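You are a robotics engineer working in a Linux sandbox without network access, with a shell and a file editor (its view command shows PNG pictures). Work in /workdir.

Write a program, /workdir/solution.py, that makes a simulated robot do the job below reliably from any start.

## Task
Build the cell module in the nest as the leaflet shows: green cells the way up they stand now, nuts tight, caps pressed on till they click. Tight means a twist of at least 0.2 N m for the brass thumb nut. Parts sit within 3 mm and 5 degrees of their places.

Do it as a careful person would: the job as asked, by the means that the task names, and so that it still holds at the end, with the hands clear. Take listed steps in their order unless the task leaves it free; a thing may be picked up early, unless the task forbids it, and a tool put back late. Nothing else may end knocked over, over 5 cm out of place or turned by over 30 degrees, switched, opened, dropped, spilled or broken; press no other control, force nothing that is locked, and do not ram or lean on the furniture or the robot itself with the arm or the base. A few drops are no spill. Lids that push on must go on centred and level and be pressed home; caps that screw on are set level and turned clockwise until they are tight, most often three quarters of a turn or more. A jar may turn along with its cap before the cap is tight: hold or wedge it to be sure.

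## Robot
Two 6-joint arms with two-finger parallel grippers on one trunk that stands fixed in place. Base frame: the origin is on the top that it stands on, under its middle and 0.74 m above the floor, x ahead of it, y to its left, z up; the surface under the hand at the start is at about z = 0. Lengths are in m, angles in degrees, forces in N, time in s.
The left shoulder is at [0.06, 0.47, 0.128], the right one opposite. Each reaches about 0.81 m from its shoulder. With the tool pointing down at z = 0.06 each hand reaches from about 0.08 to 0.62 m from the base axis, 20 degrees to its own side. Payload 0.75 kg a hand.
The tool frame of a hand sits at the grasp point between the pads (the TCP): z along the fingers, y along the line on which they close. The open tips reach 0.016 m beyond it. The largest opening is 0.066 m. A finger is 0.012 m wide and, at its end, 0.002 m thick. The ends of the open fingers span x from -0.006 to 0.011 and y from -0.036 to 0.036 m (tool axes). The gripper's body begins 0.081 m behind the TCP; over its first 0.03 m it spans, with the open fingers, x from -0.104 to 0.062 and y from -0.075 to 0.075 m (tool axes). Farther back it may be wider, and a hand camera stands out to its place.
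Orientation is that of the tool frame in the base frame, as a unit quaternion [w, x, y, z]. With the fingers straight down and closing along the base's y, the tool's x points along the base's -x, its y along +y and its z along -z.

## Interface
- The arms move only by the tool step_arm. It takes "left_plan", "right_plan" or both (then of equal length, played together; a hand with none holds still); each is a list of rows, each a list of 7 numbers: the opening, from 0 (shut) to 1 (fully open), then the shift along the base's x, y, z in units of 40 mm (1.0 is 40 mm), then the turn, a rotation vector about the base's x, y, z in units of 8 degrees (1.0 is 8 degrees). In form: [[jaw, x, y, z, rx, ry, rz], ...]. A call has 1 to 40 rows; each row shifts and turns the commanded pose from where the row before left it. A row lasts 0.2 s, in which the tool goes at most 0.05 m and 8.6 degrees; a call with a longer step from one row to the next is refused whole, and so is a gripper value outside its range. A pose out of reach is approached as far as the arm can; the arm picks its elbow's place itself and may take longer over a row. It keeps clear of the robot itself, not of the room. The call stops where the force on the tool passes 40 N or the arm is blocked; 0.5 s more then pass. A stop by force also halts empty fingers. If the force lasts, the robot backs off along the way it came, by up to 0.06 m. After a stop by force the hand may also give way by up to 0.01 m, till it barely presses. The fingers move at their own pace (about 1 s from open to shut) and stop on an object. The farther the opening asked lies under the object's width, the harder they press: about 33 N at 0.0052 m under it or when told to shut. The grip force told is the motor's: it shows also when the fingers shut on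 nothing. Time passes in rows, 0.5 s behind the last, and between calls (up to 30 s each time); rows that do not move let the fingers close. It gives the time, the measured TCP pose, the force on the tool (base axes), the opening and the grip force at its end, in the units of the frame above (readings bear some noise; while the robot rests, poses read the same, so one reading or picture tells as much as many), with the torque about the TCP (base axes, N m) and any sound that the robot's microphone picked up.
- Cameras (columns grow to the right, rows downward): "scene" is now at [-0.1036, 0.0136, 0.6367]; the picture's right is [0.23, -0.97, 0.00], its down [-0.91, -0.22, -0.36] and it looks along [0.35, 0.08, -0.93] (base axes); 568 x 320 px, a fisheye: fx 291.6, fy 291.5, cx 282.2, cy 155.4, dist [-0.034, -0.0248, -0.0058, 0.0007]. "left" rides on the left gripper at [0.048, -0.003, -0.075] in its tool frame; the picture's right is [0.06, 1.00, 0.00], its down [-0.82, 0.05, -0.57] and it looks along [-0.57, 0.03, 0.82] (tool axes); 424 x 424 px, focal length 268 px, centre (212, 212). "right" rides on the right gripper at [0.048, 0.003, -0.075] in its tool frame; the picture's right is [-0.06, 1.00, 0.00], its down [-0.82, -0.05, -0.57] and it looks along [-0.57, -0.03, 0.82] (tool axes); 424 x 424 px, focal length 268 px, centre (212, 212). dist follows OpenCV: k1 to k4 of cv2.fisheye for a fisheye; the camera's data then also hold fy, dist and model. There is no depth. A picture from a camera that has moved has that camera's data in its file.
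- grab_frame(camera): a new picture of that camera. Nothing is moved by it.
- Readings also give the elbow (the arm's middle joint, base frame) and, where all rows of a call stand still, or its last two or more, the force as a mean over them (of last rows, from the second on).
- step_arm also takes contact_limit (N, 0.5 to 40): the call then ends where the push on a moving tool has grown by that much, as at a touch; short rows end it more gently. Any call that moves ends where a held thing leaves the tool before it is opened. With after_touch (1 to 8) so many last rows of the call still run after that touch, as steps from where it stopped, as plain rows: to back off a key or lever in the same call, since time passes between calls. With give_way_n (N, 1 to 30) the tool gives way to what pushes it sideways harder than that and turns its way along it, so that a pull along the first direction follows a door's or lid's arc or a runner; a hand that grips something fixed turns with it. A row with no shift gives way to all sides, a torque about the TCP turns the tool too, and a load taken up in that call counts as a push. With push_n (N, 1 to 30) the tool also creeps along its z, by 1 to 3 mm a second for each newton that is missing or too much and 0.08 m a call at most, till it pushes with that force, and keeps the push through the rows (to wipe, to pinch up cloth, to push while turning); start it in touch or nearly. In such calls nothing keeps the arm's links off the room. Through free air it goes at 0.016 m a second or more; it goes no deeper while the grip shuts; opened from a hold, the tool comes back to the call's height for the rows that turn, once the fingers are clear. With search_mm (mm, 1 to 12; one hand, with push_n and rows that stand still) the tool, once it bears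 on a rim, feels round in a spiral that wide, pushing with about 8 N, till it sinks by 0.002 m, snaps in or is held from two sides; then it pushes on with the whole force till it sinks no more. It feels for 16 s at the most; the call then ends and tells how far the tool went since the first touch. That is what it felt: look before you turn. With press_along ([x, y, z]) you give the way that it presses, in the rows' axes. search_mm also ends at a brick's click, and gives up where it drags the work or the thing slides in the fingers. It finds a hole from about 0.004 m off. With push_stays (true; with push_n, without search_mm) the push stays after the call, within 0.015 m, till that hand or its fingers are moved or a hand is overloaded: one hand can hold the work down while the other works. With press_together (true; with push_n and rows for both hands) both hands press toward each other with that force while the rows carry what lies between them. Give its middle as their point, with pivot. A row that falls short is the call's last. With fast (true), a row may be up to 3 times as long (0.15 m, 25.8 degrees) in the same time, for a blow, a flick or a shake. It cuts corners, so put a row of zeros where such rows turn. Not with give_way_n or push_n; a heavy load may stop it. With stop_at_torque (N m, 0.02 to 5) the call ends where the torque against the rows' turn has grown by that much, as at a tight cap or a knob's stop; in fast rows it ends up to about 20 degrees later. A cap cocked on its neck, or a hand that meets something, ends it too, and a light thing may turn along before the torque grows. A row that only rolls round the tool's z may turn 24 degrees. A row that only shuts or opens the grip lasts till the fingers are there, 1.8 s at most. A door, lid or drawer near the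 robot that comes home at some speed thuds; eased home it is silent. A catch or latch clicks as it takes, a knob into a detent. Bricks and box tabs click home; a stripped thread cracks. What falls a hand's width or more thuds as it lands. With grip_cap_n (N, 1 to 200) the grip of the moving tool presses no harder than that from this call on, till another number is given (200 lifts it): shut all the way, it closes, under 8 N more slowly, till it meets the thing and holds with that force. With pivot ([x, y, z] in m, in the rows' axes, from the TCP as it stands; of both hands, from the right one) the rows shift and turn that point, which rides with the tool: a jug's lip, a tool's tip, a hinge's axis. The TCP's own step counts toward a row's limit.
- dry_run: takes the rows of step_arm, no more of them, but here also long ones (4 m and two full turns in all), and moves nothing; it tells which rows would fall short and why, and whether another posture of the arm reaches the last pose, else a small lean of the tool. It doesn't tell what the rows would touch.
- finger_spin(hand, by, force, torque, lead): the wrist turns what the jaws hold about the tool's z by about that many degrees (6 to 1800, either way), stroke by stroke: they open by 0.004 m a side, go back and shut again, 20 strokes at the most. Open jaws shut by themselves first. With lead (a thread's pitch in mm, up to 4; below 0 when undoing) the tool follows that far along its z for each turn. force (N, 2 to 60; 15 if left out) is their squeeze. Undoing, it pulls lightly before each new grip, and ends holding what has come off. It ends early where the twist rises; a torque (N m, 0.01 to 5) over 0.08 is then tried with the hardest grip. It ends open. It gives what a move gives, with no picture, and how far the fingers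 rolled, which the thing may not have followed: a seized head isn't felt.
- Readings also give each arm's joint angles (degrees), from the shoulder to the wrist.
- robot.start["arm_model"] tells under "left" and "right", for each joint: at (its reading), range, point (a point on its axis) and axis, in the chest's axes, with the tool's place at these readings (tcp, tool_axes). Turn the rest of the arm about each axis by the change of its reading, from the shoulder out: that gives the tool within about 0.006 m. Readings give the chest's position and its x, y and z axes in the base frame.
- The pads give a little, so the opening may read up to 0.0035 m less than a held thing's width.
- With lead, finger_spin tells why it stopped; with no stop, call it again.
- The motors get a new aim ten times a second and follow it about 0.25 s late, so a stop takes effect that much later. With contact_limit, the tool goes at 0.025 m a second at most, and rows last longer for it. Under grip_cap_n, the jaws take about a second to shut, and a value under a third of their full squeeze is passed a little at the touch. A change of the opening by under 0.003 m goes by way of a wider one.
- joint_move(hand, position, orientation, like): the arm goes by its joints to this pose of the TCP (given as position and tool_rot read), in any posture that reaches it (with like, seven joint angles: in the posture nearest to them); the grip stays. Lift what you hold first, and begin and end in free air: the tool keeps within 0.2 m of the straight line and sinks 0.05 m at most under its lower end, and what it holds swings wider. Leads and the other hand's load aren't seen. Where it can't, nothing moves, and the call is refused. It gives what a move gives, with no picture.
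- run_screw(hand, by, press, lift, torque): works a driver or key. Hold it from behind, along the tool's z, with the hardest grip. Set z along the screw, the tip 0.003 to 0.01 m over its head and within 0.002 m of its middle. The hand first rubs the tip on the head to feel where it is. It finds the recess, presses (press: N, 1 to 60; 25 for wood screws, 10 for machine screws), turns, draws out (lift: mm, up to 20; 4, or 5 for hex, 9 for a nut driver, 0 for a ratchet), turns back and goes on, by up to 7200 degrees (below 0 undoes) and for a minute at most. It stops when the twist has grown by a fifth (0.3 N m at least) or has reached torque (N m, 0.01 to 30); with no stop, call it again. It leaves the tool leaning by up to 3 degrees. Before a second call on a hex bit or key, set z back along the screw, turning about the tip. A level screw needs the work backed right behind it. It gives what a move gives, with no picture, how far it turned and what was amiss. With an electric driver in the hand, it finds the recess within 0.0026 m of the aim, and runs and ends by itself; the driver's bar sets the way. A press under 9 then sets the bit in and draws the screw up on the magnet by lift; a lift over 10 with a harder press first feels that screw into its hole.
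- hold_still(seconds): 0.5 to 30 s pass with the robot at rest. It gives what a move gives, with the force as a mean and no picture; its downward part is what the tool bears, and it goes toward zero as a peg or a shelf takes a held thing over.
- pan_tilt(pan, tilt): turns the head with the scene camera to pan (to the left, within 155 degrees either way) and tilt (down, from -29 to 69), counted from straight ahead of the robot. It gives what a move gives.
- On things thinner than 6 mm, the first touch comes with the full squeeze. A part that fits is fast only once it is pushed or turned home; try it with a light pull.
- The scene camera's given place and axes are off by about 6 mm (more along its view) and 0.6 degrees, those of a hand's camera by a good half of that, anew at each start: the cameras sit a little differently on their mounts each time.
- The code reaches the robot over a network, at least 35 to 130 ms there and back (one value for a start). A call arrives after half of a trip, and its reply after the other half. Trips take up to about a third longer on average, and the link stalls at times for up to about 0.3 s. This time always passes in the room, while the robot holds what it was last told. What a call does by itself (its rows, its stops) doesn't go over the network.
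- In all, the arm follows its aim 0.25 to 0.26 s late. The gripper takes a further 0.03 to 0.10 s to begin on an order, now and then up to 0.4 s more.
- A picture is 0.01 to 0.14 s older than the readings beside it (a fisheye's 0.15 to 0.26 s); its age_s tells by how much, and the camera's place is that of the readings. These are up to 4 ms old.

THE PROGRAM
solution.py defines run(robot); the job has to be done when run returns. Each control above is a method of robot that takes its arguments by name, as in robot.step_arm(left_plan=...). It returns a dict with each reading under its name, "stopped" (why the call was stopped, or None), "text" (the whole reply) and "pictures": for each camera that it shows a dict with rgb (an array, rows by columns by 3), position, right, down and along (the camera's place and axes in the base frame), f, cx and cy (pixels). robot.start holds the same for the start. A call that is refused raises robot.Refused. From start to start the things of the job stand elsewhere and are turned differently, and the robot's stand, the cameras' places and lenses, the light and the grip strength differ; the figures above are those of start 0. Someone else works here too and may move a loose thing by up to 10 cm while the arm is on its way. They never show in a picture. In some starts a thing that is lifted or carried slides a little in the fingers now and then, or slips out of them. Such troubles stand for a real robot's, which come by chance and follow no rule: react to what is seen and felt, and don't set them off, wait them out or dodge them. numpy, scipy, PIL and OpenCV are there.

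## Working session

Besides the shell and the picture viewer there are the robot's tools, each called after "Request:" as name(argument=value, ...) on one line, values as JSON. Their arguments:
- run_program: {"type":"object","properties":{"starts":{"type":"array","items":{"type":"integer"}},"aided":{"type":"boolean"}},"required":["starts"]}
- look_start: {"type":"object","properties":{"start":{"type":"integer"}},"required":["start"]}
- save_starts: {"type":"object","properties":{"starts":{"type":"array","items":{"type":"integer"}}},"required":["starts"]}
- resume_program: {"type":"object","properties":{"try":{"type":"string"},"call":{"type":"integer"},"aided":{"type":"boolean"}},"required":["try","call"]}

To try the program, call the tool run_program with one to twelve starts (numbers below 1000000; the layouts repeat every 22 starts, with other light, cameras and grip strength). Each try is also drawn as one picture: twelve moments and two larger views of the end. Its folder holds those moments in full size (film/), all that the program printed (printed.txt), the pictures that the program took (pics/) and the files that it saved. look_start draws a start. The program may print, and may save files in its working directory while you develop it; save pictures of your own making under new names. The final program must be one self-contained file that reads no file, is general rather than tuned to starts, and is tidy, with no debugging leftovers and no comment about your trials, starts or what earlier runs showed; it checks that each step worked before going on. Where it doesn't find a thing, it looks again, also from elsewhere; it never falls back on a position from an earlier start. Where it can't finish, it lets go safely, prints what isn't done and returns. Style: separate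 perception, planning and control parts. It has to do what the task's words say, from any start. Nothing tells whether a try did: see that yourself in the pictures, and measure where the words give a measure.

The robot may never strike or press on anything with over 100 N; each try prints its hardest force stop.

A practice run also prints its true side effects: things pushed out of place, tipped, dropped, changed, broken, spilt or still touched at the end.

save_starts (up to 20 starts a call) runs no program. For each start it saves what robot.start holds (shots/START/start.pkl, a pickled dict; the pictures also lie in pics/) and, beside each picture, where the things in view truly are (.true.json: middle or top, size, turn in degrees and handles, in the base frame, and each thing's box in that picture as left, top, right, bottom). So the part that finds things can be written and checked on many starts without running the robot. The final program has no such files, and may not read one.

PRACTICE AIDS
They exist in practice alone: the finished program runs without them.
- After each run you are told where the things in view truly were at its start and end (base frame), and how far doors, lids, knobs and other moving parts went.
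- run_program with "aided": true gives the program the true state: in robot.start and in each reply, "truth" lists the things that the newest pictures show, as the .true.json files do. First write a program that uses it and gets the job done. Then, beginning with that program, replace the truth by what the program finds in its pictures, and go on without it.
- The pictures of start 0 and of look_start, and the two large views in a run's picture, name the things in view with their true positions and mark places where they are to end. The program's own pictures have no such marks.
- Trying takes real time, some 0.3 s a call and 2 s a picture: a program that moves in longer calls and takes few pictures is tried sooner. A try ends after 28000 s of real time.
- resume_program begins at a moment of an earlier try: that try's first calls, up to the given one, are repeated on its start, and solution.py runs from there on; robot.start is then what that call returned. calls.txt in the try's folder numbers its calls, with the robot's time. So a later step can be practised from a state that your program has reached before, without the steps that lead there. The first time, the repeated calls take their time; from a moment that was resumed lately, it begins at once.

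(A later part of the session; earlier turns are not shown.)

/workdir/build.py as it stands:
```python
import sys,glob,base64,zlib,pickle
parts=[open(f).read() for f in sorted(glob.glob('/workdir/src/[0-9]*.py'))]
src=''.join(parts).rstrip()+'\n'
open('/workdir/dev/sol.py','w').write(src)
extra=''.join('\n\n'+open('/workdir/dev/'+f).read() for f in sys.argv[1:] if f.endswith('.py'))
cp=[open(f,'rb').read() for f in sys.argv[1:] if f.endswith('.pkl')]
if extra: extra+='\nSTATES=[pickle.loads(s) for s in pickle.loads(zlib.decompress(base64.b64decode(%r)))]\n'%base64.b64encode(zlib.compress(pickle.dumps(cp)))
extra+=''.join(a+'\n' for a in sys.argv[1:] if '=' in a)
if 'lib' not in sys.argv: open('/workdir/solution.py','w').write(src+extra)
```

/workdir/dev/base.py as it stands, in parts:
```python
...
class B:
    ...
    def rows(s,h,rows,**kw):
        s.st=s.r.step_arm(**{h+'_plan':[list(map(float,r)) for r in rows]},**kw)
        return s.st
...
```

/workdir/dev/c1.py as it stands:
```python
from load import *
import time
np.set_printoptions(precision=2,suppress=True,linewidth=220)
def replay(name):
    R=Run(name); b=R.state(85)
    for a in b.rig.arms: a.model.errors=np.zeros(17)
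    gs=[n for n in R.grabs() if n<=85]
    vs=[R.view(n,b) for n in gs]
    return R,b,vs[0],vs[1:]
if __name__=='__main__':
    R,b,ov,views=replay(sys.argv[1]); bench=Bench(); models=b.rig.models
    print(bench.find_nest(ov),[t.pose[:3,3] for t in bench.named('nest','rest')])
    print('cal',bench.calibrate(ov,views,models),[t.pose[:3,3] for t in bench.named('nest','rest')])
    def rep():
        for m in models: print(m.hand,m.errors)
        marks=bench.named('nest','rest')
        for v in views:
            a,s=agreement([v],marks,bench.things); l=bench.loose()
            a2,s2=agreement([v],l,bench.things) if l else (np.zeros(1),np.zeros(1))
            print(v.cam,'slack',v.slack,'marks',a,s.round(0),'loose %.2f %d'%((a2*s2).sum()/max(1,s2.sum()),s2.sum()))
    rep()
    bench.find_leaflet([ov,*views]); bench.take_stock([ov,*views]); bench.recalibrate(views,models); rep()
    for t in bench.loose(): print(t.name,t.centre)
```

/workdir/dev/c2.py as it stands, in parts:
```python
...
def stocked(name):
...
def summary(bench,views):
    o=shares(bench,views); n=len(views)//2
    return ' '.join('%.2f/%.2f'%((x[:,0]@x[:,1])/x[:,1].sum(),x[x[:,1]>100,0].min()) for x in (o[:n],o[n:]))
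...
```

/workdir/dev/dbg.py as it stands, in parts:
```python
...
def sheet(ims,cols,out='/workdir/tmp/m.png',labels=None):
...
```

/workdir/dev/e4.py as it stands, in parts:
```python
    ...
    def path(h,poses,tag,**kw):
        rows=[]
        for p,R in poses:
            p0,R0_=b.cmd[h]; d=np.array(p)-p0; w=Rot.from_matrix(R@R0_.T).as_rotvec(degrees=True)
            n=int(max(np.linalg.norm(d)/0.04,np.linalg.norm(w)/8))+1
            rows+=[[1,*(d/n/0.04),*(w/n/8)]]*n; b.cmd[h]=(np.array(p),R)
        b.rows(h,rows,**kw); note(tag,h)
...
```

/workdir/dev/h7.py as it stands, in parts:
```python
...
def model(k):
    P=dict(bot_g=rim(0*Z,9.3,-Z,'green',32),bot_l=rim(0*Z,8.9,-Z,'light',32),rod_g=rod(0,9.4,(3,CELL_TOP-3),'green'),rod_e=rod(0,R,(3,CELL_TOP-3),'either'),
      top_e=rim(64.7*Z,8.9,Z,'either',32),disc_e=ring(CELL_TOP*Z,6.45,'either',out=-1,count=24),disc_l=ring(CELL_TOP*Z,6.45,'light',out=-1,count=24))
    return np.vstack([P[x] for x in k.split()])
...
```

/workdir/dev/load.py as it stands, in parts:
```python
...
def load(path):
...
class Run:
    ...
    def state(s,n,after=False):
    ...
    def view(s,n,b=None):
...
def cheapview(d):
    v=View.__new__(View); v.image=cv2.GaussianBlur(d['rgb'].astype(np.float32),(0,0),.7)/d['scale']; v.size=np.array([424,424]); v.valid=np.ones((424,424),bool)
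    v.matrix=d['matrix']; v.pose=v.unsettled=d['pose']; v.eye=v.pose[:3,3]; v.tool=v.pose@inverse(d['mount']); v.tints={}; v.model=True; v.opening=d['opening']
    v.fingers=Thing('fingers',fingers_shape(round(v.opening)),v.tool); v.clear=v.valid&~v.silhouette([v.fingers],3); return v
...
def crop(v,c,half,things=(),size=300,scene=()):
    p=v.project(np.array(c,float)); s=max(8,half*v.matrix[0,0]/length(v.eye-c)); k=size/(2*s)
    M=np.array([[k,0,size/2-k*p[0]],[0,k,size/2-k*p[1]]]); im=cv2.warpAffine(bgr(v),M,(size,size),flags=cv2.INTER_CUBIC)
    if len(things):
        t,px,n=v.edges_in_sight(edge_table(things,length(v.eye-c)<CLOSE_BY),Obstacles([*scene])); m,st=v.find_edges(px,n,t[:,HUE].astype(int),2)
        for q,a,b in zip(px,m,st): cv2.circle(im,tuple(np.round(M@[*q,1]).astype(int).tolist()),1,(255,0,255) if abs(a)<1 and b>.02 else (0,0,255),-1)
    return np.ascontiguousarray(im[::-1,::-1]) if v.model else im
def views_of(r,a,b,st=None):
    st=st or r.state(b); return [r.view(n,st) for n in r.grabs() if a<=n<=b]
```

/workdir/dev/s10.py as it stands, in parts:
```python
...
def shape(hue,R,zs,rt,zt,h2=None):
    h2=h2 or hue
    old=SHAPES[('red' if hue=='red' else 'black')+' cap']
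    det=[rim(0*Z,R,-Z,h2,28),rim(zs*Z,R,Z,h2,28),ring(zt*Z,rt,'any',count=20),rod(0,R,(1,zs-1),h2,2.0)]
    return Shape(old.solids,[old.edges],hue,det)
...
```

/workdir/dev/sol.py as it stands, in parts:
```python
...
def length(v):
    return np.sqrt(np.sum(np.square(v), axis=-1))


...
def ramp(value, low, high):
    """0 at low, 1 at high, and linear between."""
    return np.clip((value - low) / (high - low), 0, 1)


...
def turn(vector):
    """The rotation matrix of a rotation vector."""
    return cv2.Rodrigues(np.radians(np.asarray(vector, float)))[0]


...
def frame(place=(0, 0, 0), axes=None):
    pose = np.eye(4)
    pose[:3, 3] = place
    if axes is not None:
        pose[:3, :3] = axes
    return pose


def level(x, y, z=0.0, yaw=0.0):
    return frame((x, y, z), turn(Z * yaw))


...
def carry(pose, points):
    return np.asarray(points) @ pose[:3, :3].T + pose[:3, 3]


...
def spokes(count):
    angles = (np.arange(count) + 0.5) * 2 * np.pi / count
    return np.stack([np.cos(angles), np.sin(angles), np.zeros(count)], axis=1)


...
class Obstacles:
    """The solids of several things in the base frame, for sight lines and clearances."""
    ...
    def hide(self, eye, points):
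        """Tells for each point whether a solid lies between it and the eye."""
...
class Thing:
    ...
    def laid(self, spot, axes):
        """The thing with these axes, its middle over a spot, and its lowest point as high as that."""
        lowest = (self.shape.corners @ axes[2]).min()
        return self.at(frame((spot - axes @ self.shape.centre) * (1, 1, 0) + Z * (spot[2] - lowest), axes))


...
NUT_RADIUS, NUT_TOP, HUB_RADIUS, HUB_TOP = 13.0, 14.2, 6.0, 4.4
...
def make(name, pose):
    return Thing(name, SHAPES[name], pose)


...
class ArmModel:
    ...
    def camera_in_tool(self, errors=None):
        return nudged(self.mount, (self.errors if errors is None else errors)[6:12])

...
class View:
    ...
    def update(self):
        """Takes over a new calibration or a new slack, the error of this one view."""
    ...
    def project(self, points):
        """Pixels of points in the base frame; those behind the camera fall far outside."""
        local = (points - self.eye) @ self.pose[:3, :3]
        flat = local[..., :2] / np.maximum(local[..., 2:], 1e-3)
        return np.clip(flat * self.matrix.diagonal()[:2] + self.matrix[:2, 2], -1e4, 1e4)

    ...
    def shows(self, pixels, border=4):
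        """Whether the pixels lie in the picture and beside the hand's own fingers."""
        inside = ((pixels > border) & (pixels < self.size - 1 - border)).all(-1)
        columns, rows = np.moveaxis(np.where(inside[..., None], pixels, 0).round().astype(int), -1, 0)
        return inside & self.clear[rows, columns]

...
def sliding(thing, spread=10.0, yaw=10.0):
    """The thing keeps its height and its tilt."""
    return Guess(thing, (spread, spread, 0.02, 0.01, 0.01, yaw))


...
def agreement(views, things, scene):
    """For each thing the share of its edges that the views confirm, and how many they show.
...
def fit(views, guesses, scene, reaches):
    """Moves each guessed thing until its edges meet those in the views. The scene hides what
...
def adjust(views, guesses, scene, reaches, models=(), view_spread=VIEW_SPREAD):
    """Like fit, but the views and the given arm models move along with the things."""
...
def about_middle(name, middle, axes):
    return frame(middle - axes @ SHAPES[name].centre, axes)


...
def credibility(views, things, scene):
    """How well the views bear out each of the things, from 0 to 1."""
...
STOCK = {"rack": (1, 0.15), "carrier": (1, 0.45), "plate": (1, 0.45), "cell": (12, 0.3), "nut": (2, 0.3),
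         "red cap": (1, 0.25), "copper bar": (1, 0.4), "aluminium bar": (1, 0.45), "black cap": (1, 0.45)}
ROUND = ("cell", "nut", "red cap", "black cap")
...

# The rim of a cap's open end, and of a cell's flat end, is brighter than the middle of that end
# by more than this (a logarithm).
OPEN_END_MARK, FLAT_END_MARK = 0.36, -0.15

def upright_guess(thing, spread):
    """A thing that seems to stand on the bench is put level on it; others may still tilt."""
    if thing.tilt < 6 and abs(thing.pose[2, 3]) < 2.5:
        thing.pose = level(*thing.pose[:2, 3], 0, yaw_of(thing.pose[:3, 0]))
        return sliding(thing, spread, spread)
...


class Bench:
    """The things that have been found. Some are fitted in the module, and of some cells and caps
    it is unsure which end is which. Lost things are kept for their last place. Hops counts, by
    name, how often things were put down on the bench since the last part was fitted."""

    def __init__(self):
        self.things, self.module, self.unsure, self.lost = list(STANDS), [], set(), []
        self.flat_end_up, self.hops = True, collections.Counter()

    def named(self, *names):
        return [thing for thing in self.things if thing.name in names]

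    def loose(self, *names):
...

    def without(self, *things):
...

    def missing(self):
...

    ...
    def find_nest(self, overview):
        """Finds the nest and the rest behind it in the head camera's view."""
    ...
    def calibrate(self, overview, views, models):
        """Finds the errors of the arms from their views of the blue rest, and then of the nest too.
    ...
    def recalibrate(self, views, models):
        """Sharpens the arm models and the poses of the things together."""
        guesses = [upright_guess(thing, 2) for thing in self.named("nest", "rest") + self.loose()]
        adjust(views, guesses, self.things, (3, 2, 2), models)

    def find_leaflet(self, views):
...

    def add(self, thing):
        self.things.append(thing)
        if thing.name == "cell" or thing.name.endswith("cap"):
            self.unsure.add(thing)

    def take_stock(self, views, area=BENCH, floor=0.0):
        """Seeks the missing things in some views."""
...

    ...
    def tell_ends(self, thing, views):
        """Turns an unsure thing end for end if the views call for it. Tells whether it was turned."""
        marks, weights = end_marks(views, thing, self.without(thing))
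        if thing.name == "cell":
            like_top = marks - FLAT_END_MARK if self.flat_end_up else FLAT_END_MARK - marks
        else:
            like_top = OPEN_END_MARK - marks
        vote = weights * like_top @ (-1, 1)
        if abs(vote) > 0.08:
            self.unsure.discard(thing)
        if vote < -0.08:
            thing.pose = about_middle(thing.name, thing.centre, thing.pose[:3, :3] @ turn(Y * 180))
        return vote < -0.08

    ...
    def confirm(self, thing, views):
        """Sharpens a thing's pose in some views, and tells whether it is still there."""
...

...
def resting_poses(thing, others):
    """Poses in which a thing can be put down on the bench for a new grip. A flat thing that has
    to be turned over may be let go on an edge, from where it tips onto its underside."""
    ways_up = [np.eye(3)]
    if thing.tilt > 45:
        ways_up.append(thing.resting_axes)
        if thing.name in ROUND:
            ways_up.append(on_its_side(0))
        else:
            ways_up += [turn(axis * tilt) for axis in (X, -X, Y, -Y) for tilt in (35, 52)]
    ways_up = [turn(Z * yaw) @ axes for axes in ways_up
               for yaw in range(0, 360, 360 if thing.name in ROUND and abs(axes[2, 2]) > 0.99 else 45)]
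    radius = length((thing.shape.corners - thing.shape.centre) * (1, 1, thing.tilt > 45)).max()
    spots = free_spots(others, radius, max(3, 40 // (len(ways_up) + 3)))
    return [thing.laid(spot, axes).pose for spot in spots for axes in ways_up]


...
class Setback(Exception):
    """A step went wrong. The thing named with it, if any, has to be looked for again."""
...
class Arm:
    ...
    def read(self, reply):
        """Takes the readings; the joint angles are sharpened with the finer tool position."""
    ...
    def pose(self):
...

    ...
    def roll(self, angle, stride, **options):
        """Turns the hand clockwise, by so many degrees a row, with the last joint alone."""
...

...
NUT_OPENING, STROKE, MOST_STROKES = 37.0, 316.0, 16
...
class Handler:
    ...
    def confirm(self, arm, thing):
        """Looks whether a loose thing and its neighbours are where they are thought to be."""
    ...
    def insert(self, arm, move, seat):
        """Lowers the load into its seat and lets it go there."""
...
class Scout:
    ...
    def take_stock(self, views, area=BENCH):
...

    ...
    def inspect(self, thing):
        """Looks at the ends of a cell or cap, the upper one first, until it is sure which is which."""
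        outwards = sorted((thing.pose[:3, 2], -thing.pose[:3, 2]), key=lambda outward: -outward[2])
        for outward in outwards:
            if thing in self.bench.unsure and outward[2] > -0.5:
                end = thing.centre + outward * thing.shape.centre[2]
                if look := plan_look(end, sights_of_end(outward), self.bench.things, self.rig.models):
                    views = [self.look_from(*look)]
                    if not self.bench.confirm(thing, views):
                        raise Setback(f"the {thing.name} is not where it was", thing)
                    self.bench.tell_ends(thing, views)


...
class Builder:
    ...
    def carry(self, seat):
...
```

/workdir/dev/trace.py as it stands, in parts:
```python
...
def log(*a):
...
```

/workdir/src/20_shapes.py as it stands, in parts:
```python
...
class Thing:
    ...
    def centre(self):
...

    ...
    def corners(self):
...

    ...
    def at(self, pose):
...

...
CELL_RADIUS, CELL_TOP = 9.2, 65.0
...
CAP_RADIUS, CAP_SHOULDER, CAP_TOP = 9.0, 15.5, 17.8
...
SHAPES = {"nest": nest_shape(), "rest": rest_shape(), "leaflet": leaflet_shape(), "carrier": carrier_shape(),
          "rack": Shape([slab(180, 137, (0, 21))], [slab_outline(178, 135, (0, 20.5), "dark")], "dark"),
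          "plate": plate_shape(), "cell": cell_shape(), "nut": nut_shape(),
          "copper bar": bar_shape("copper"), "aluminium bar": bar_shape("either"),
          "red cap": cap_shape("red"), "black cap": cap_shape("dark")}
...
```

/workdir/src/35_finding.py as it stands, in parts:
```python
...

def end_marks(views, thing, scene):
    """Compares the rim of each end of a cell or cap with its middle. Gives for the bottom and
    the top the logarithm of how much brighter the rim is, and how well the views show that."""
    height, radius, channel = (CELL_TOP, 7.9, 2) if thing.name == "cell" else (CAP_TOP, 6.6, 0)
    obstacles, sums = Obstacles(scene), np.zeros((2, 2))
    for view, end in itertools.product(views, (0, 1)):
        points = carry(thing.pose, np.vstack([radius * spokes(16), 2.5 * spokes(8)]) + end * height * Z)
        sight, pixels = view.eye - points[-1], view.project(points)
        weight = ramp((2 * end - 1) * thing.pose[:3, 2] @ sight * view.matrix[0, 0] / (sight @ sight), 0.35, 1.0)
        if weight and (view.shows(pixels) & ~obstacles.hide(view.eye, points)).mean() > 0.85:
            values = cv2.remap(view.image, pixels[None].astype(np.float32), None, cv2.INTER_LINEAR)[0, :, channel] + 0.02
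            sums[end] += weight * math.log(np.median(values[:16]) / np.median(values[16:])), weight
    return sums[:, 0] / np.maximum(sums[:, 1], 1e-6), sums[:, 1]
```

```bash
cd /workdir/dev && cat > n1.py <<'E'
from load import *
np.set_printoptions(precision=2,suppress=True,linewidth=220)
R=Run('033_start63'); b=R.state(1004); vs=views_of(R,1005,1016,b); c=np.array([193.2,-303.6,7]); ims=[]
print([v.cam for v in vs])
for tilt in (0,180):
    t=make('nut',about_middle('nut',c,turn(Y*tilt))); t=t.laid(c*(1,1,0),t.resting_axes)
    near=[v for v in vs[:4] if v.shows(v.project(c))]
    fit(near,[sliding(t,3,6)],b.bench.things,(7,5,4,3,2))
    print(tilt,t.pose[:3,3],credibility(near,[t],b.bench.things),[(v.cam,round(float(agreement([v],[t],b.bench.things)[0][0]),2)) for v in vs])
    ims+=[crop(v,c,25,[t],240) for v in vs]
cv2.imwrite('/workdir/tmp/m.png',np.vstack([np.hstack(ims[:len(vs)]),np.hstack(ims[len(vs):])]))
E
python n1.py; cat ../tmp/c3a.txt ../tmp/c3b.txt | sort
```

```text
['right', 'right', 'right', 'right', 'right']
0 [ 193.02 -303.48   -0.  ] [0.58] [('right', 0.68), ('right', 0.59), ('right', 0.0), ('right', 0.64), ('right', 0.42)]
180 [ 193.62 -303.82   14.2 ] [0.62] [('right', 0.69), ('right', 0.66), ('right', 0.0), ('right', 0.3), ('right', 0.43)]
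025_start15 q 0.73 0.91/0.85 0.89/0.80 | 0.91/0.86 0.89/0.79 | 0.91/0.86 0.89/0.78 moved 0.4 max 0.5 aluminium bar; 0.0 []
025_start16 q 0.92 0.91/0.80 0.86/0.77 | 0.91/0.80 0.86/0.77 | 0.91/0.80 0.86/0.77 moved 0.2 max 0.4 cell; 0.0 []
025_start18 q 0.89 0.89/0.84 0.89/0.80 | 0.90/0.84 0.89/0.80 | 0.90/0.84 0.89/0.80 moved 0.4 max 6.3 cell; 0.3 []
025_start19 q 0.27 0.55/0.27 0.83/0.74 | 0.89/0.83 0.87/0.74 | 0.89/0.83 0.87/0.74 moved 1.3 max 2.4 cell; 0.3 []
025_start2 q 0.81 0.89/0.79 0.89/0.81 | 0.90/0.80 0.89/0.81 | 0.90/0.80 0.89/0.81 moved 0.3 max 0.6 cell; 0.0 []
025_start26 q 0.72 0.87/0.79 0.85/0.76 | 0.88/0.80 0.85/0.74 | 0.88/0.80 0.85/0.75 moved 0.2 max 2.0 cell; 0.0 []
025_start35 q 0.82 0.87/0.77 0.90/0.82 | 0.88/0.76 0.90/0.84 | 0.88/0.76 0.90/0.85 moved 0.3 max 0.4 copper bar; 0.0 []
025_start7 q 0.78 0.85/0.77 0.90/0.82 | 0.86/0.79 0.90/0.84 | 0.86/0.78 0.90/0.84 moved 0.2 max 6.1 cell; 0.0 []
026_start29 q 0.81 0.89/0.83 0.86/0.81 | 0.90/0.84 0.86/0.80 | 0.90/0.84 0.86/0.80 moved 0.4 max 0.6 cell; 0.0 []
026_start32 q 0.80 0.88/0.76 0.93/0.89 | 0.89/0.80 0.93/0.88 | 0.89/0.80 0.93/0.88 moved 0.6 max 0.8 carrier; 0.0 []
026_start37 q 0.76 0.83/0.65 0.90/0.82 | 0.84/0.71 0.90/0.83 | 0.84/0.71 0.90/0.83 moved 0.2 max 0.5 cell; 0.0 []
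026_start39 q 0.82 0.88/0.81 0.86/0.75 | 0.88/0.81 0.86/0.79 | 0.88/0.81 0.86/0.79 moved 0.6 max 1.2 plate; 0.2 []
026_start41 q 0.76 0.75/0.35 0.87/0.83 | 0.83/0.76 0.88/0.83 | 0.83/0.76 0.88/0.83 moved 0.2 max 0.5 cell; 0.0 []
027_start20 q 0.87 0.90/0.80 0.85/0.76 | 0.91/0.81 0.84/0.75 | 0.91/0.81 0.84/0.75 moved 0.2 max 0.4 nut; 0.0 []
027_start21 q 0.83 0.86/0.70 0.87/0.73 | 0.86/0.74 0.86/0.72 | 0.86/0.73 0.86/0.72 moved 0.2 max 0.2 cell; 0.1 []
027_start48 q 0.77 0.91/0.83 0.91/0.86 | 0.91/0.82 0.91/0.86 | 0.91/0.82 0.91/0.86 moved 0.3 max 0.5 nut; 0.0 []
027_start51 q 0.76 0.86/0.75 0.91/0.85 | 0.86/0.74 0.91/0.84 | 0.86/0.74 0.91/0.84 moved 0.5 max 0.6 cell; 0.0 []
027_start61 q 0.88 0.89/0.85 0.87/0.80 | 0.90/0.87 0.88/0.84 | 0.90/0.87 0.89/0.85 moved 0.4 max 3.8 cell; 0.0 []
```

View /workdir/tmp/m.png

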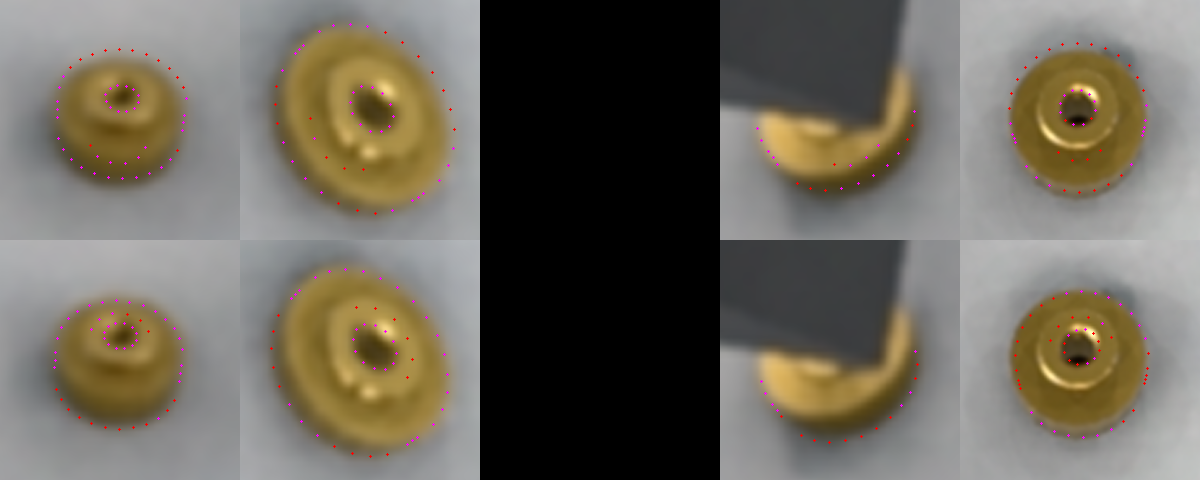

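```bash
cd /workdir && grep -H "found nut" runs/0[12][0-9]_*/log.txt runs/03*/log.txt 2>/dev/null | awk '$NF>60' | cut -c1-150; cat > dev/n2.py <<'E'
from load import *
import re
np.set_printoptions(precision=2,suppress=True,linewidth=220)
out=[]
for d in sys.argv[1:]:
    L=open('/workdir/runs/%s/log.txt'%d).read().split('\n'); R=None
    for i,l in enumerate(L):
        if (m:=re.match(r'\[(\d+)\]   confirm nut True',l)) and any('PLAN nut' in x for x in L[i-2:i]):
            pl=[x for x in L[i-2:i] if 'PLAN nut' in x][-1]; v3=re.findall(r'\[([^\]]*)\]',pl)
            k=[np.array(x.split(),float) for x in v3[1:]]; k=k[0:2] if 'final' in pl else k[2:4]
            n=int(m[1]); R=R or Run(d); b=R.state(n); v=R.view(n,b); t=make('nut',frame(k[0],turn(k[1])))
            bench=b.bench; bench.things=[x for x in bench.things if x.name!='nut' or length(x.centre-t.centre)>10]+[t]; bench.confirm(t,[v])
            out.append((d,n,t.pose,dict(rgb=v.rgb,scale=(cv2.GaussianBlur(v.rgb.astype(np.float32),(0,0),.7)/np.maximum(v.image,1e-6))[212,212],matrix=v.matrix,pose=v.pose,mount=v.model.camera_in_tool(),opening=v.opening)))
pickle.dump(out,open('/workdir/tmp/nuts.pkl','wb')); print(len(out))
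E
cd dev; python n2.py $(cd ../runs; for d in 02[5-9]_* 03[23]_*; do [ -f $d/cp85.pkl ] && echo $d; done)
```

```text
runs/021_start8/log.txt:[424]   found nut 0.81 [ 196.3 -219.     0.7] [-1.1 -0.9 -0. ]
runs/021_start8/log.txt:[435]   found nut 0.77 [369.1 120.2   4.3] [-32.6  22.3  62.8]
runs/022_start36/log.txt:[720]   found nut 0.76 [268.3 -73.7 105.2] [ 72.  121.7 -31.8] tilt 137
runs/025_start19/log.txt:[85]   found nut 0.63 [ 85.5 -18.1  16.4] [   0.6 -177.9   21.9] tilt 166
runs/033_start63/log.txt:[1041]   found nut 0.32 [ 175.2 -155.4   93.5] [ 87.9  55.  -87.9] tilt 90
70
```

```bash
cd /workdir/dev && cat > n3.py <<'E'
from load import *
np.set_printoptions(precision=2,suppress=True,linewidth=220)
D=pickle.load(open('/workdir/tmp/nuts.pkl','rb')); rows=[]
for d,n,pose,vd in D:
    v=cheapview(vd); t=make('nut',pose); end=NUT_TOP if t.tilt<90 else 0
    pts=carry(pose,np.array([r*spokes(16) for r in (5,6,7,8)])+end*Z); px=v.project(pts).astype(np.float32)
    val=np.log(cv2.remap(v.image,px,None,cv2.INTER_LINEAR)[...,0]+.02)
    s1=np.ptp(val,axis=0); sight=v.eye-t.centre
    im=crop(v,t.centre,17,[],110); 
    rows.append((np.percentile(s1,60),np.mean(s1),d[:3]+d[9:],n,t.tilt,length(sight),im))
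rows.sort(key=lambda r:-r[0])
print([('%.2f %.2f'%r[:2],r[2],r[3],round(r[4]),round(r[5])) for r in rows[:14]]); print(np.percentile([r[0] for r in rows],[10,50,75,90]))
sheet([r[-1] for r in rows[:30]],10,labels=['%.2f'%r[0] for r in rows[:30]])
E
python n3.py
```

```text
[('0.39 0.37', '03363', 1016, 0, 142), ('0.10 0.10', '03363', 1043, 90, 153), ('0.08 0.07', '03249', 585, 0, 132), ('0.06 0.06', '03371', 512, 0, 137), ('0.04 0.03', '02519', 412, 0, 141), ('0.04 0.20', '03363', 963, 33, 144), ('0.03 0.03', '02516', 421, 0, 139), ('0.03 0.03', '03359', 525, 29, 138), ('0.03 0.03', '02637', 481, 30, 141), ('0.03 0.03', '03338', 466, 0, 135), ('0.03 0.03', '02824', 451, 0, 137), ('0.03 0.04', '02962', 496, 0, 140), ('0.03 0.02', '02641', 87, 0, 135), ('0.03 0.02', '03231', 517, 0, 132)]
[0.01 0.01 0.02 0.03]
```

View /workdir/tmp/m.png

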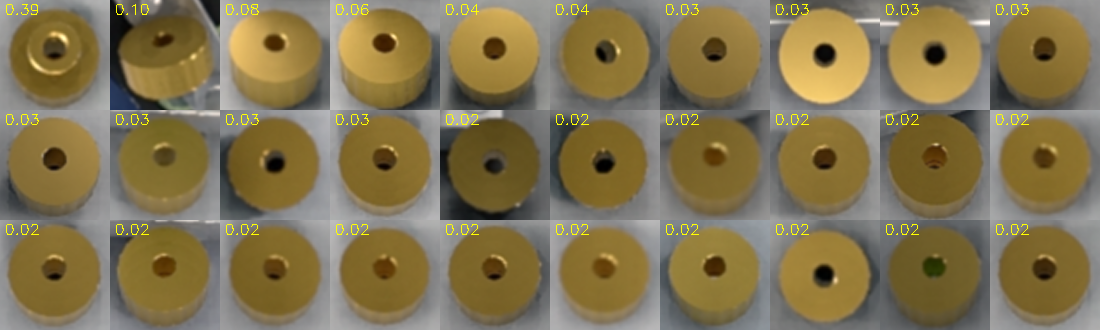

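```bash
cd /workdir && grep -n -A8 "^def sights_of_end\|^def sights_round" src/45_planning.py; grep -n -A22 "^class Shape" src/20_shapes.py; grep -n -A32 "^class Thing" src/*.py | cut -d- -f2- | cut -c1-150; cat tmp/c3a.txt tmp/c3b.txt | sort | tail -n +19
```

```text
304:def sights_round(heading, distance):
305-    return [(heading + aside, tilt, distance, abs(aside) / 60 + abs(tilt - 28) / 30)
306-            for aside in range(-40, 41, 20) for tilt in (-15, 5, 18, 28)]
307-
308-
309:def sights_of_end(outward):
310-    """Sights of a face that looks along this direction."""
311-    sights = [(heading, tilt, distance) for heading in yaw_of(-outward) + np.arange(0, 360, 30)
312-              for tilt in (15, 35, 50, 62) for distance in (150, 190, 240)]
313-    return [(*sight, 4 + 600 * tool_axes(*sight[:2])[:, 2] @ outward / sight[2]) for sight in sights]
314-
315-
316-def joint_leg(model, start, end):
317-    """Joint angles from start (left out) to end, in steps that fit into rows."""
79:class Shape:
80-    """Convex solids, a table of edge samples, and the tint by which the thing is known.
81-    Details, if there are any, take the place of the edges in views from close by."""
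82-
83-    def __init__(self, solids, edges=(), tint=None, details=()):
84-        self.solids, self.tint = solids, tint
85-        self.edges = np.vstack([np.zeros((0, OWNER + 1)), *edges])
86-        self.details = np.vstack(details) if details else self.edges
87-        self.planes = np.array([solid.planes for solid in solids])
88-        self.centres = np.array([solid.centre for solid in solids])
89-        self.radii = np.array([solid.radius for solid in solids])
90-        self.corners = np.vstack([solid.corners for solid in solids])
91-        self.centre = self.centres[0]
92-
93-    @functools.cached_property
94-    def points(self):
95-        return surface(self.solids, 12.0)
96-
97-    @functools.cached_property
98-    def hull_normals(self):
99-        return ConvexHull(self.corners).equations[:, :3]
100-
101-
src/20_shapes.py:102:class Thing:
103-    """A shape at a pose. Its origin is the middle of its underside."""
104-
105-    def __init__(self, name, shape, pose):
106-        self.name, self.shape, self.pose = name, shape, pose
107-
108-    @property
109-    def centre(self):
110-        return carry(self.pose, self.shape.centre)
111-
112-    @property
113-    def corners(self):
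114-        return carry(self.pose, self.shape.corners)
115-
116-    @property
117-    def tilt(self):
118-        return angle_between(self.pose[:3, 2], Z)
119-
120-    @property
121-    def resting_axes(self):
122-        """The axes once the thing lies on the side of its hull that is most nearly down."""
123-        normals = self.shape.hull_normals @ self.pose[:3, :3].T
124-        return turn_onto(normals[normals[:, 2].argmin()], -Z) @ self.pose[:3, :3]
125-
126-    def at(self, pose):
127-        return Thing(self.name, self.shape, pose)
128-
129-    def laid(self, spot, axes):
130-        """The thing with these axes, its middle over a spot, and its lowest point as high as that."""
131-        lowest = (self.shape.corners @ axes[2]).min()
132-        return self.at(frame((spot - axes @ self.shape.centre) * (1, 1, 0) + Z * (spot[2] - lowest), axes))
133-
134-
028_start24 q 0.82 0.88/0.82 0.87/0.75 | 0.88/0.81 0.88/0.77 | 0.88/0.81 0.88/0.77 moved 0.2 max 0.4 nut; 0.0 []
028_start28 q 0.86 0.90/0.84 0.90/0.82 | 0.90/0.84 0.90/0.83 | 0.90/0.84 0.90/0.83 moved 0.2 max 0.3 copper bar; 0.0 []
```

```bash
cd /workdir && python - <<'E'
import sys; sys.path.insert(0,'/workdir/dev'); from ed import sub
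s=open('src/35_finding.py').read(); i=s.index('def end_marks')
s=s[:i]+'''def end_mark(name, view, pixels):
    """A logarithm of brightness on rings of pixels round an end: for a cell or cap the rim's over
    the middle's, and for a nut its span across the rings, which is small unless the hub is there."""
    colours = cv2.remap(view.image, pixels.astype(np.float32), None, cv2.INTER_LINEAR)
    shades = np.log(colours[..., 2 if name == "cell" else 0] + 0.02)
    return np.median(np.ptp(shades, axis=0)) if name == "nut" else np.median(shades[0]) - np.median(shades[1])


def end_marks(views, thing, scene):
    """The marks of the bottom and the top of a round thing, and how well the views show them."""
    radii = {"cell": (7.9, 2.5), "nut": (5, 6, 7, 8)}.get(thing.name, (6.6, 2.5))
    obstacles, sums = Obstacles(scene), np.zeros((2, 2))
    for view, end in itertools.product(views, (0, 1)):
        points = carry(thing.pose, np.vstack([radius * spokes(16) for radius in radii]) + end * thing.shape.height * Z)
        sight, pixels = view.eye - points.mean(0), view.project(points)
        weight = ramp((2 * end - 1) * thing.pose[:3, 2] @ sight * view.matrix[0, 0] / (sight @ sight), 0.35, 1.0)
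        if weight and (view.shows(pixels) & ~obstacles.hide(view.eye, points)).mean() > 0.85:
            sums[end] += weight * end_mark(thing.name, view, pixels.reshape(-1, 16, 2)), weight
    return sums[:, 0] / np.maximum(sums[:, 1], 1e-6), sums[:, 1]


'''
open('src/35_finding.py','w').write(s)
sub('20','        self.centre = self.centres[0]\n','        self.centre, self.height = self.centres[0], self.corners[:, 2].max()\n')
sub('40','''# The rim of a cap's open end, and of a cell's flat end, is brighter than the middle of that end
# by more than this (a logarithm).
OPEN_END_MARK, FLAT_END_MARK = 0.36, -0.15''','''# The marks of a cap's open end, a cell's flat end and a nut's hub end are higher than these.
OPEN_END_MARK, FLAT_END_MARK, HUB_END_MARK = 0.36, -0.15, 0.15''')
sub('40','and of some cells and caps\n    it is unsure','and of some round ones\n    it is unsure')
sub('40','''        if thing.name == "cell" or thing.name.endswith("cap"):
            self.unsure''','''        if thing.name in ROUND:
            self.unsure''')
sub('40','''            like_top = OPEN_END_MARK - marks
''','''            like_top = (HUB_END_MARK if thing.name == "nut" else OPEN_END_MARK) - marks
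''')
sub('40','thing.pose = about_middle(thing.name, thing.centre, thing.pose[:3, :3] @ turn(Y * 180))','thing.pose = thing.pose @ frame(thing.shape.height * Z, turn(Y * 180))')
sub('40','''        guesses = [upright_guess(thing, 2) for thing in self.named("nest", "rest") + self.loose()]
        adjust(views, guesses, self.things, (3, 2, 2), models)''','''        guesses = [upright_guess(thing, 4) for thing in self.named("nest", "rest") + self.loose()]
        adjust(views, guesses, self.things, (16, 13, 10, 8, 6, 5, 4, 3, 2, 2), models)''')
sub('70','Looks at the ends of a cell or cap,','Looks at the ends of a round thing,')
sub('70','end = thing.centre + outward * thing.shape.centre[2]','end = thing.centre + outward * thing.shape.height / 2')
E
grep -n -A8 "def cell_shape" src/20_shapes.py; python build.py lib; cd dev; cat > n4.py <<'E'
from load import *
np.set_printoptions(precision=2,suppress=True,linewidth=220)
print({k:SHAPES[k].height for k in ROUND},CELL_TOP,CAP_TOP)
R=Run('033_start63'); b=R.state(1004); vs=views_of(R,1005,1016,b); c=np.array([193.2,-303.6,7])
for v in vs:
    t=make('nut',level(193.2,-303.6)); b.bench.things.append(t); b.bench.confirm(t,[v]); print(length(v.eye-c),end_marks([v],t,[]),b.bench.tell_ends(t,[v]),t.pose[:3,3],t.tilt); b.bench.things.remove(t)
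rows=[]
for d in ('033_start34','033_start38','033_start59','033_start71','032_start23','032_start30'):
    R=Run(d); b=R.state(85); vs=views_of(R,4,85,b)
    for t in b.bench.named('nut'):
        for v in vs:
            if v.cam!='scene' and v.shows(v.project(t.centre)) and length(v.eye-t.centre)<270:
                u=t.at(t.pose); b.bench.confirm(u,[v]) if 0 else fit([v],[upright_guess(u,4)],b.bench.without(t),(5,3,2,2))
                m,w=end_marks([v],u,b.bench.without(t))
                if w[1]: rows.append((m[1],w[1],length(v.eye-t.centre),t.tilt))
print(np.array(sorted(rows)[::-1][:12]),len(rows))
E
python n4.py
```

```text
186:def cell_shape():
187-    top, sides = CELL_TOP * Z, (3, CELL_TOP - 3)
188-    edges = [rim(0 * Z, CELL_RADIUS, -Z, "green"), rim(top, CELL_RADIUS, Z, "green"),
189-             ring(top, 6.45, "either", out=-1), rod(0, CELL_RADIUS, sides, "green")]
190-    details = [rim(0 * Z, 9.3, -Z, "green", 32), rim(0 * Z, 8.9, -Z, "light", 32), rim(top - 0.3 * Z, 8.9, Z, "either", 32),
191-               ring(top, 6.45, "either", out=-1, count=24), rod(0, 9.4, sides, "green"), rod(0, CELL_RADIUS, sides, "either")]
192-    return Shape([drum(CELL_RADIUS, (0, CELL_TOP))], edges, "green", details)
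193-
194-
{'cell': np.float64(65.0), 'nut': np.float64(14.2), 'red cap': np.float64(17.8), 'black cap': np.float64(17.8)} 65.0 17.8
372.5216740974907 (array([0.  , 0.17]), array([0.  , 0.34])) False [ 193.19 -303.52    0.  ] 1.9090959104164224e-06
318.63871681395943 (array([0.  , 0.26]), array([0.  , 0.67])) False [ 192.84 -303.41    0.  ] 1.392462677356116e-05
296.8843610289885 (array([0., 0.]), array([0., 0.])) False [ 193.2 -303.6    0. ] 0.0
353.9458797881599 (array([0., 0.]), array([0., 0.])) False [ 191.92 -306.58    0.  ] 6.097163388881822e-06
144.82381451891254 (array([0.  , 0.34]), array([0., 1.])) True [ 192.68 -303.96   14.2 ] 179.9999775245
[[  0.01   0.61 259.94   0.  ]
 [  0.01   1.   218.42  35.72]
 [  0.01   1.   252.28   0.  ]
 [  0.     1.   240.29  29.76]] 4
```

```bash
cd /workdir && cat tmp/c3a.txt tmp/c3b.txt | sort | tail -n +21; cat > dev/c4.py <<'E'
from c2 import *
for name in sys.argv[1:]:
    reset,ov,views,models=stocked(name); bench=reset(); s0=summary(bench,views); bench.recalibrate(views,models)
    print(name,s0,'|',summary(bench,views),flush=True)
E
cd dev; L=$(cd ../runs; for d in 02[5-9]_* 03[23]_*; do [ -f $d/cp85.pkl ] && echo $d; done); export OMP_NUM_THREADS=1 OPENBLAS_NUM_THREADS=1
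python c4.py $(echo "$L" | awk 'NR%2==1') > ../tmp/c4a.txt 2>&1 & python c4.py $(echo "$L" | awk 'NR%2==0') > ../tmp/c4b.txt 2>&1; wait; cat ../tmp/c4?.txt | sed 's/\/0\.[0-9]*//g; s/_start/_/' | sort | paste - - -
```

```text
028_start40 q 0.87 0.92/0.84 0.87/0.79 | 0.92/0.84 0.87/0.78 | 0.92/0.84 0.87/0.78 moved 0.4 max 0.5 cell; 0.0 []
028_start57 q 0.86 0.91/0.82 0.91/0.85 | 0.91/0.82 0.91/0.85 | 0.91/0.82 0.91/0.85 moved 0.4 max 0.5 cell; 0.0 []
028_start58 q 0.81 0.90/0.80 0.85/0.59 | 0.90/0.82 0.86/0.60 | 0.90/0.82 0.86/0.59 moved 0.5 max 0.7 cell; 0.0 []
029_start22 q 0.88 0.90/0.83 0.86/0.68 | 0.91/0.82 0.86/0.67 | 0.91/0.82 0.86/0.67 moved 0.5 max 0.7 carrier; 0.0 []
029_start25 q 0.81 0.92/0.83 0.88/0.75 | 0.92/0.81 0.88/0.75 | 0.92/0.81 0.88/0.75 moved 0.2 max 0.4 cell; 0.1 []
029_start49 q 0.86 0.87/0.81 0.87/0.66 | 0.87/0.80 0.87/0.67 | 0.87/0.80 0.87/0.67 moved 0.4 max 0.6 nut; 0.0 []
029_start54 q 0.86 0.89/0.80 0.91/0.83 | 0.90/0.81 0.91/0.83 | 0.90/0.81 0.91/0.83 moved 0.2 max 0.5 cell; 0.0 []
029_start62 q 0.87 0.88/0.80 0.86/0.77 | 0.88/0.81 0.86/0.76 | 0.88/0.81 0.86/0.76 moved 0.2 max 1.5 cell; 0.5 []
032_start23 q 0.81 0.90/0.79 0.90/0.83 | 0.90/0.79 0.90/0.83 | 0.90/0.79 0.90/0.83 moved 0.3 max 0.4 carrier; 0.0 []
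032_start30 q 0.85 0.93/0.82 0.85/0.69 | 0.93/0.82 0.85/0.69 | 0.93/0.82 0.85/0.69 moved 0.2 max 0.3 plate; 0.0 []
032_start31 q 0.84 0.89/0.78 0.90/0.79 | 0.89/0.77 0.90/0.79 | 0.89/0.77 0.90/0.79 moved 0.2 max 0.3 copper bar; 0.0 []
032_start33 q 0.77 0.89/0.69 0.87/0.57 | 0.90/0.80 0.87/0.62 | 0.90/0.80 0.87/0.62 moved 0.2 max 0.3 plate; 0.0 []
032_start49 q 0.87 0.87/0.81 0.87/0.68 | 0.87/0.80 0.87/0.69 | 0.87/0.80 0.87/0.68 moved 0.4 max 0.5 nut; 0.0 []
033_start34 q 0.84 0.89/0.79 0.91/0.77 | 0.90/0.80 0.91/0.81 | 0.90/0.80 0.91/0.81 moved 0.2 max 0.5 cell; 0.5 []
033_start38 q 0.89 0.92/0.80 0.87/0.80 | 0.92/0.80 0.87/0.79 | 0.92/0.80 0.87/0.79 moved 0.7 max 0.8 black cap; 0.0 []
033_start59 q 0.74 0.92/0.87 0.91/0.85 | 0.92/0.88 0.91/0.85 | 0.92/0.88 0.91/0.85 moved 0.2 max 0.4 plate; 0.0 []
033_start63 q 0.51 0.56/0.11 0.89/0.76 | 0.88/0.81 0.91/0.85 | 0.88/0.83 0.91/0.85 moved 1.2 max 2.6 cell; 0.1 []
033_start71 q 0.80 0.91/0.81 0.91/0.72 | 0.91/0.82 0.91/0.72 | 0.91/0.82 0.91/0.72 moved 0.6 max 0.8 nut; 0.0 []
025_15 0.82 0.87 | 0.91 0.89	025_16 0.86 0.83 | 0.91 0.86	025_18 0.86 0.84 | 0.90 0.89
025_19 0.46 0.74 | 0.89 0.87	025_2 0.81 0.86 | 0.90 0.89	025_26 0.71 0.81 | 0.88 0.85
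025_35 0.83 0.83 | 0.88 0.90	025_7 0.80 0.85 | 0.86 0.90	026_29 0.81 0.82 | 0.90 0.86
026_32 0.77 0.88 | 0.89 0.93	026_37 0.68 0.87 | 0.84 0.90	026_39 0.82 0.76 | 0.88 0.86
026_41 0.61 0.84 | 0.83 0.88	027_20 0.83 0.84 | 0.91 0.84	027_21 0.82 0.84 | 0.86 0.86
027_48 0.82 0.88 | 0.91 0.91	027_51 0.80 0.85 | 0.86 0.91	027_61 0.84 0.80 | 0.90 0.89
028_24 0.80 0.83 | 0.88 0.88	028_28 0.83 0.87 | 0.90 0.90	028_40 0.87 0.83 | 0.92 0.87
028_57 0.87 0.88 | 0.91 0.91	028_58 0.81 0.82 | 0.90 0.86	029_22 0.81 0.83 | 0.91 0.86
029_25 0.86 0.85 | 0.92 0.88	029_49 0.79 0.83 | 0.87 0.87	029_54 0.77 0.89 | 0.90 0.91
029_62 0.85 0.81 | 0.88 0.86	032_23 0.84 0.86 | 0.90 0.90	032_30 0.86 0.79 | 0.93 0.85
032_31 0.85 0.84 | 0.89 0.90	032_33 0.77 0.77 | 0.90 0.87	032_49 0.79 0.83 | 0.87 0.87
033_34 0.83 0.85 | 0.90 0.91	033_38 0.85 0.85 | 0.92 0.87	033_59 0.75 0.88 | 0.92 0.91
033_63 0.44 0.85 | 0.88 0.91	033_71 0.81 0.83 | 0.91 0.91	
```

```bash
cd /workdir && python - <<'E'
import sys; sys.path.insert(0,'/workdir/dev'); from ed import sub
sub('40','''        """Finds the errors of the arms from their views of the blue rest, and then of the nest too.
        Gives the least share of the edges of either that an arm then meets."""''','''        """Finds the errors of the arms from their views of the blue rest, and then of the nest too."""''')
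sub('40','''            view.update()
        return min(agreement([view for view in showing if view.model is model], marks, marks)[0].min()
                   for model in models)

    def recalibrate(self, views, models):
        """Sharpens the arm models and the poses of the things together."""
        guesses = [upright_guess(thing, 4) for thing in self.named("nest", "rest") + self.loose()]
        adjust(views, guesses, self.things, (16, 13, 10, 8, 6, 5, 4, 3, 2, 2), models)
''','''            view.update()

    def concord(self, views, models):
        """The share of the things' edges that an arm's views confirm, for the arm where it is least."""
        things = self.named("nest", "rest") + self.loose()
        results = (agreement([view for view in views if view.model is model], things, self.things) for model in models)
        return min(np.average(shares, weights=seen + 1e-6) for shares, seen in results)

    def take_first_stock(self, overview, views, models):
        """Seeks all things, and sharpens their poses and the arm models together. If the models
        were poor before that, the things are sought afresh."""
        for _ in range(3):
            self.things, self.unsure = self.without(*self.named(*STOCK)), set()
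            self.take_stock([overview, *views])
            sharp = self.concord(views, models) > 0.72
            guesses = [upright_guess(thing, 4) for thing in self.named("nest", "rest") + self.loose()]
            adjust(views, guesses, self.things, (16, 13, 10, 8, 6, 5, 4, 3, 2, 2), models)
            if sharp:
                break
''')
sub('70','''        if bench.calibrate(overview, views, rig.models) < 0.48:
            raise Setback("the hand cameras do not agree with the head camera")
        bench.find_leaflet([overview, *views])
        bench.take_stock([overview, *views])
        bench.recalibrate(views, rig.models)
''','''        bench.calibrate(overview, views, rig.models)
        bench.find_leaflet([overview, *views])
        bench.take_first_stock(overview, views, rig.models)
        if bench.concord(views, rig.models) < 0.65:
            raise Setback("the cameras do not agree with each other")
''')
E
python build.py lib; grep -n "calibrate" dev/trace.py dev/f2.py; cd dev; cat > c5.py <<'E'
from c1 import *
for name in sys.argv[1:]:
    R,b,ov,views=replay(name); bench=Bench(); models=b.rig.models; t=time.time()
    bench.find_nest(ov); bench.calibrate(ov,views,models); bench.find_leaflet([ov,*views]); bench.take_first_stock(ov,views,models)
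    print(name,'%.2f'%bench.concord(views,models),bench.missing(),'%.0fs'%(time.time()-t),[(t.name,round(t.tilt)) for t in bench.loose() if t.tilt>8])
E
export OMP_NUM_THREADS=1 OPENBLAS_NUM_THREADS=1; python c5.py 033_start63 & python c5.py 025_start19; wait
```

```text
dev/f2.py:13:    out.append('cal %.2f'%b.calibrate(views[0],views[1:],models))
dev/f2.py:16:    b.recalibrate(views[1:],models)
025_start19 0.87 [] 107s []
033_start63 0.88 [] 124s []
```

```bash
cd /workdir && python - <<'E'
import sys; sys.path.insert(0,'/workdir/dev'); from ed import sub
sub('60','''        """Turns the hand on by small steps while it holds the nut. Tells whether the twist got as high as needed."""
        for _ in range(9):
            if arm.twist < needed and arm.rolled < STROKE / 2 + 8 and arm.opening > 2 * NUT_RADIUS - 5:
                arm.roll(2.5, 2.5)
        return arm.twist >= needed
''','''        """Turns the hand on by small steps while it holds the nut across its middle. Tells whether
        the twist got as high as needed."""
        for _ in range(10):
            if arm.opening < 2 * NUT_RADIUS - 3.5 or arm.rolled > STROKE / 2 + 10:
                break
            if arm.twist >= needed:
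                return True
            arm.roll(2.5, 2.5)
        return False
''')
E
sed -i "s/    out.append('cal %.2f'%b.calibrate(views\[0\],views\[1:\],models))/    b.calibrate(views[0],views[1:],models)/" dev/f2.py; sed -n 10,18p dev/f2.py; cp -r src bak/src_09 && python build.py trace.py MAXCALLS=1500
```

```text
for s in map(int,sys.argv[1:]):
    rig,views,truth=load(s); t=time.time(); b=Bench(); models=[a.model for a in rig.arms]
    ok=b.find_nest(views[0]); out=[]
    b.calibrate(views[0],views[1:],models)
    b.find_leaflet(views)
    b.take_stock(views); e0=[m.errors.copy() for m in models]
    b.recalibrate(views[1:],models)
    b.note_way_up(views[1:]); out.append(str(b.flat_end_up))
    for x in list(b.unsure): b.tell_ends(x,views[1:])
```

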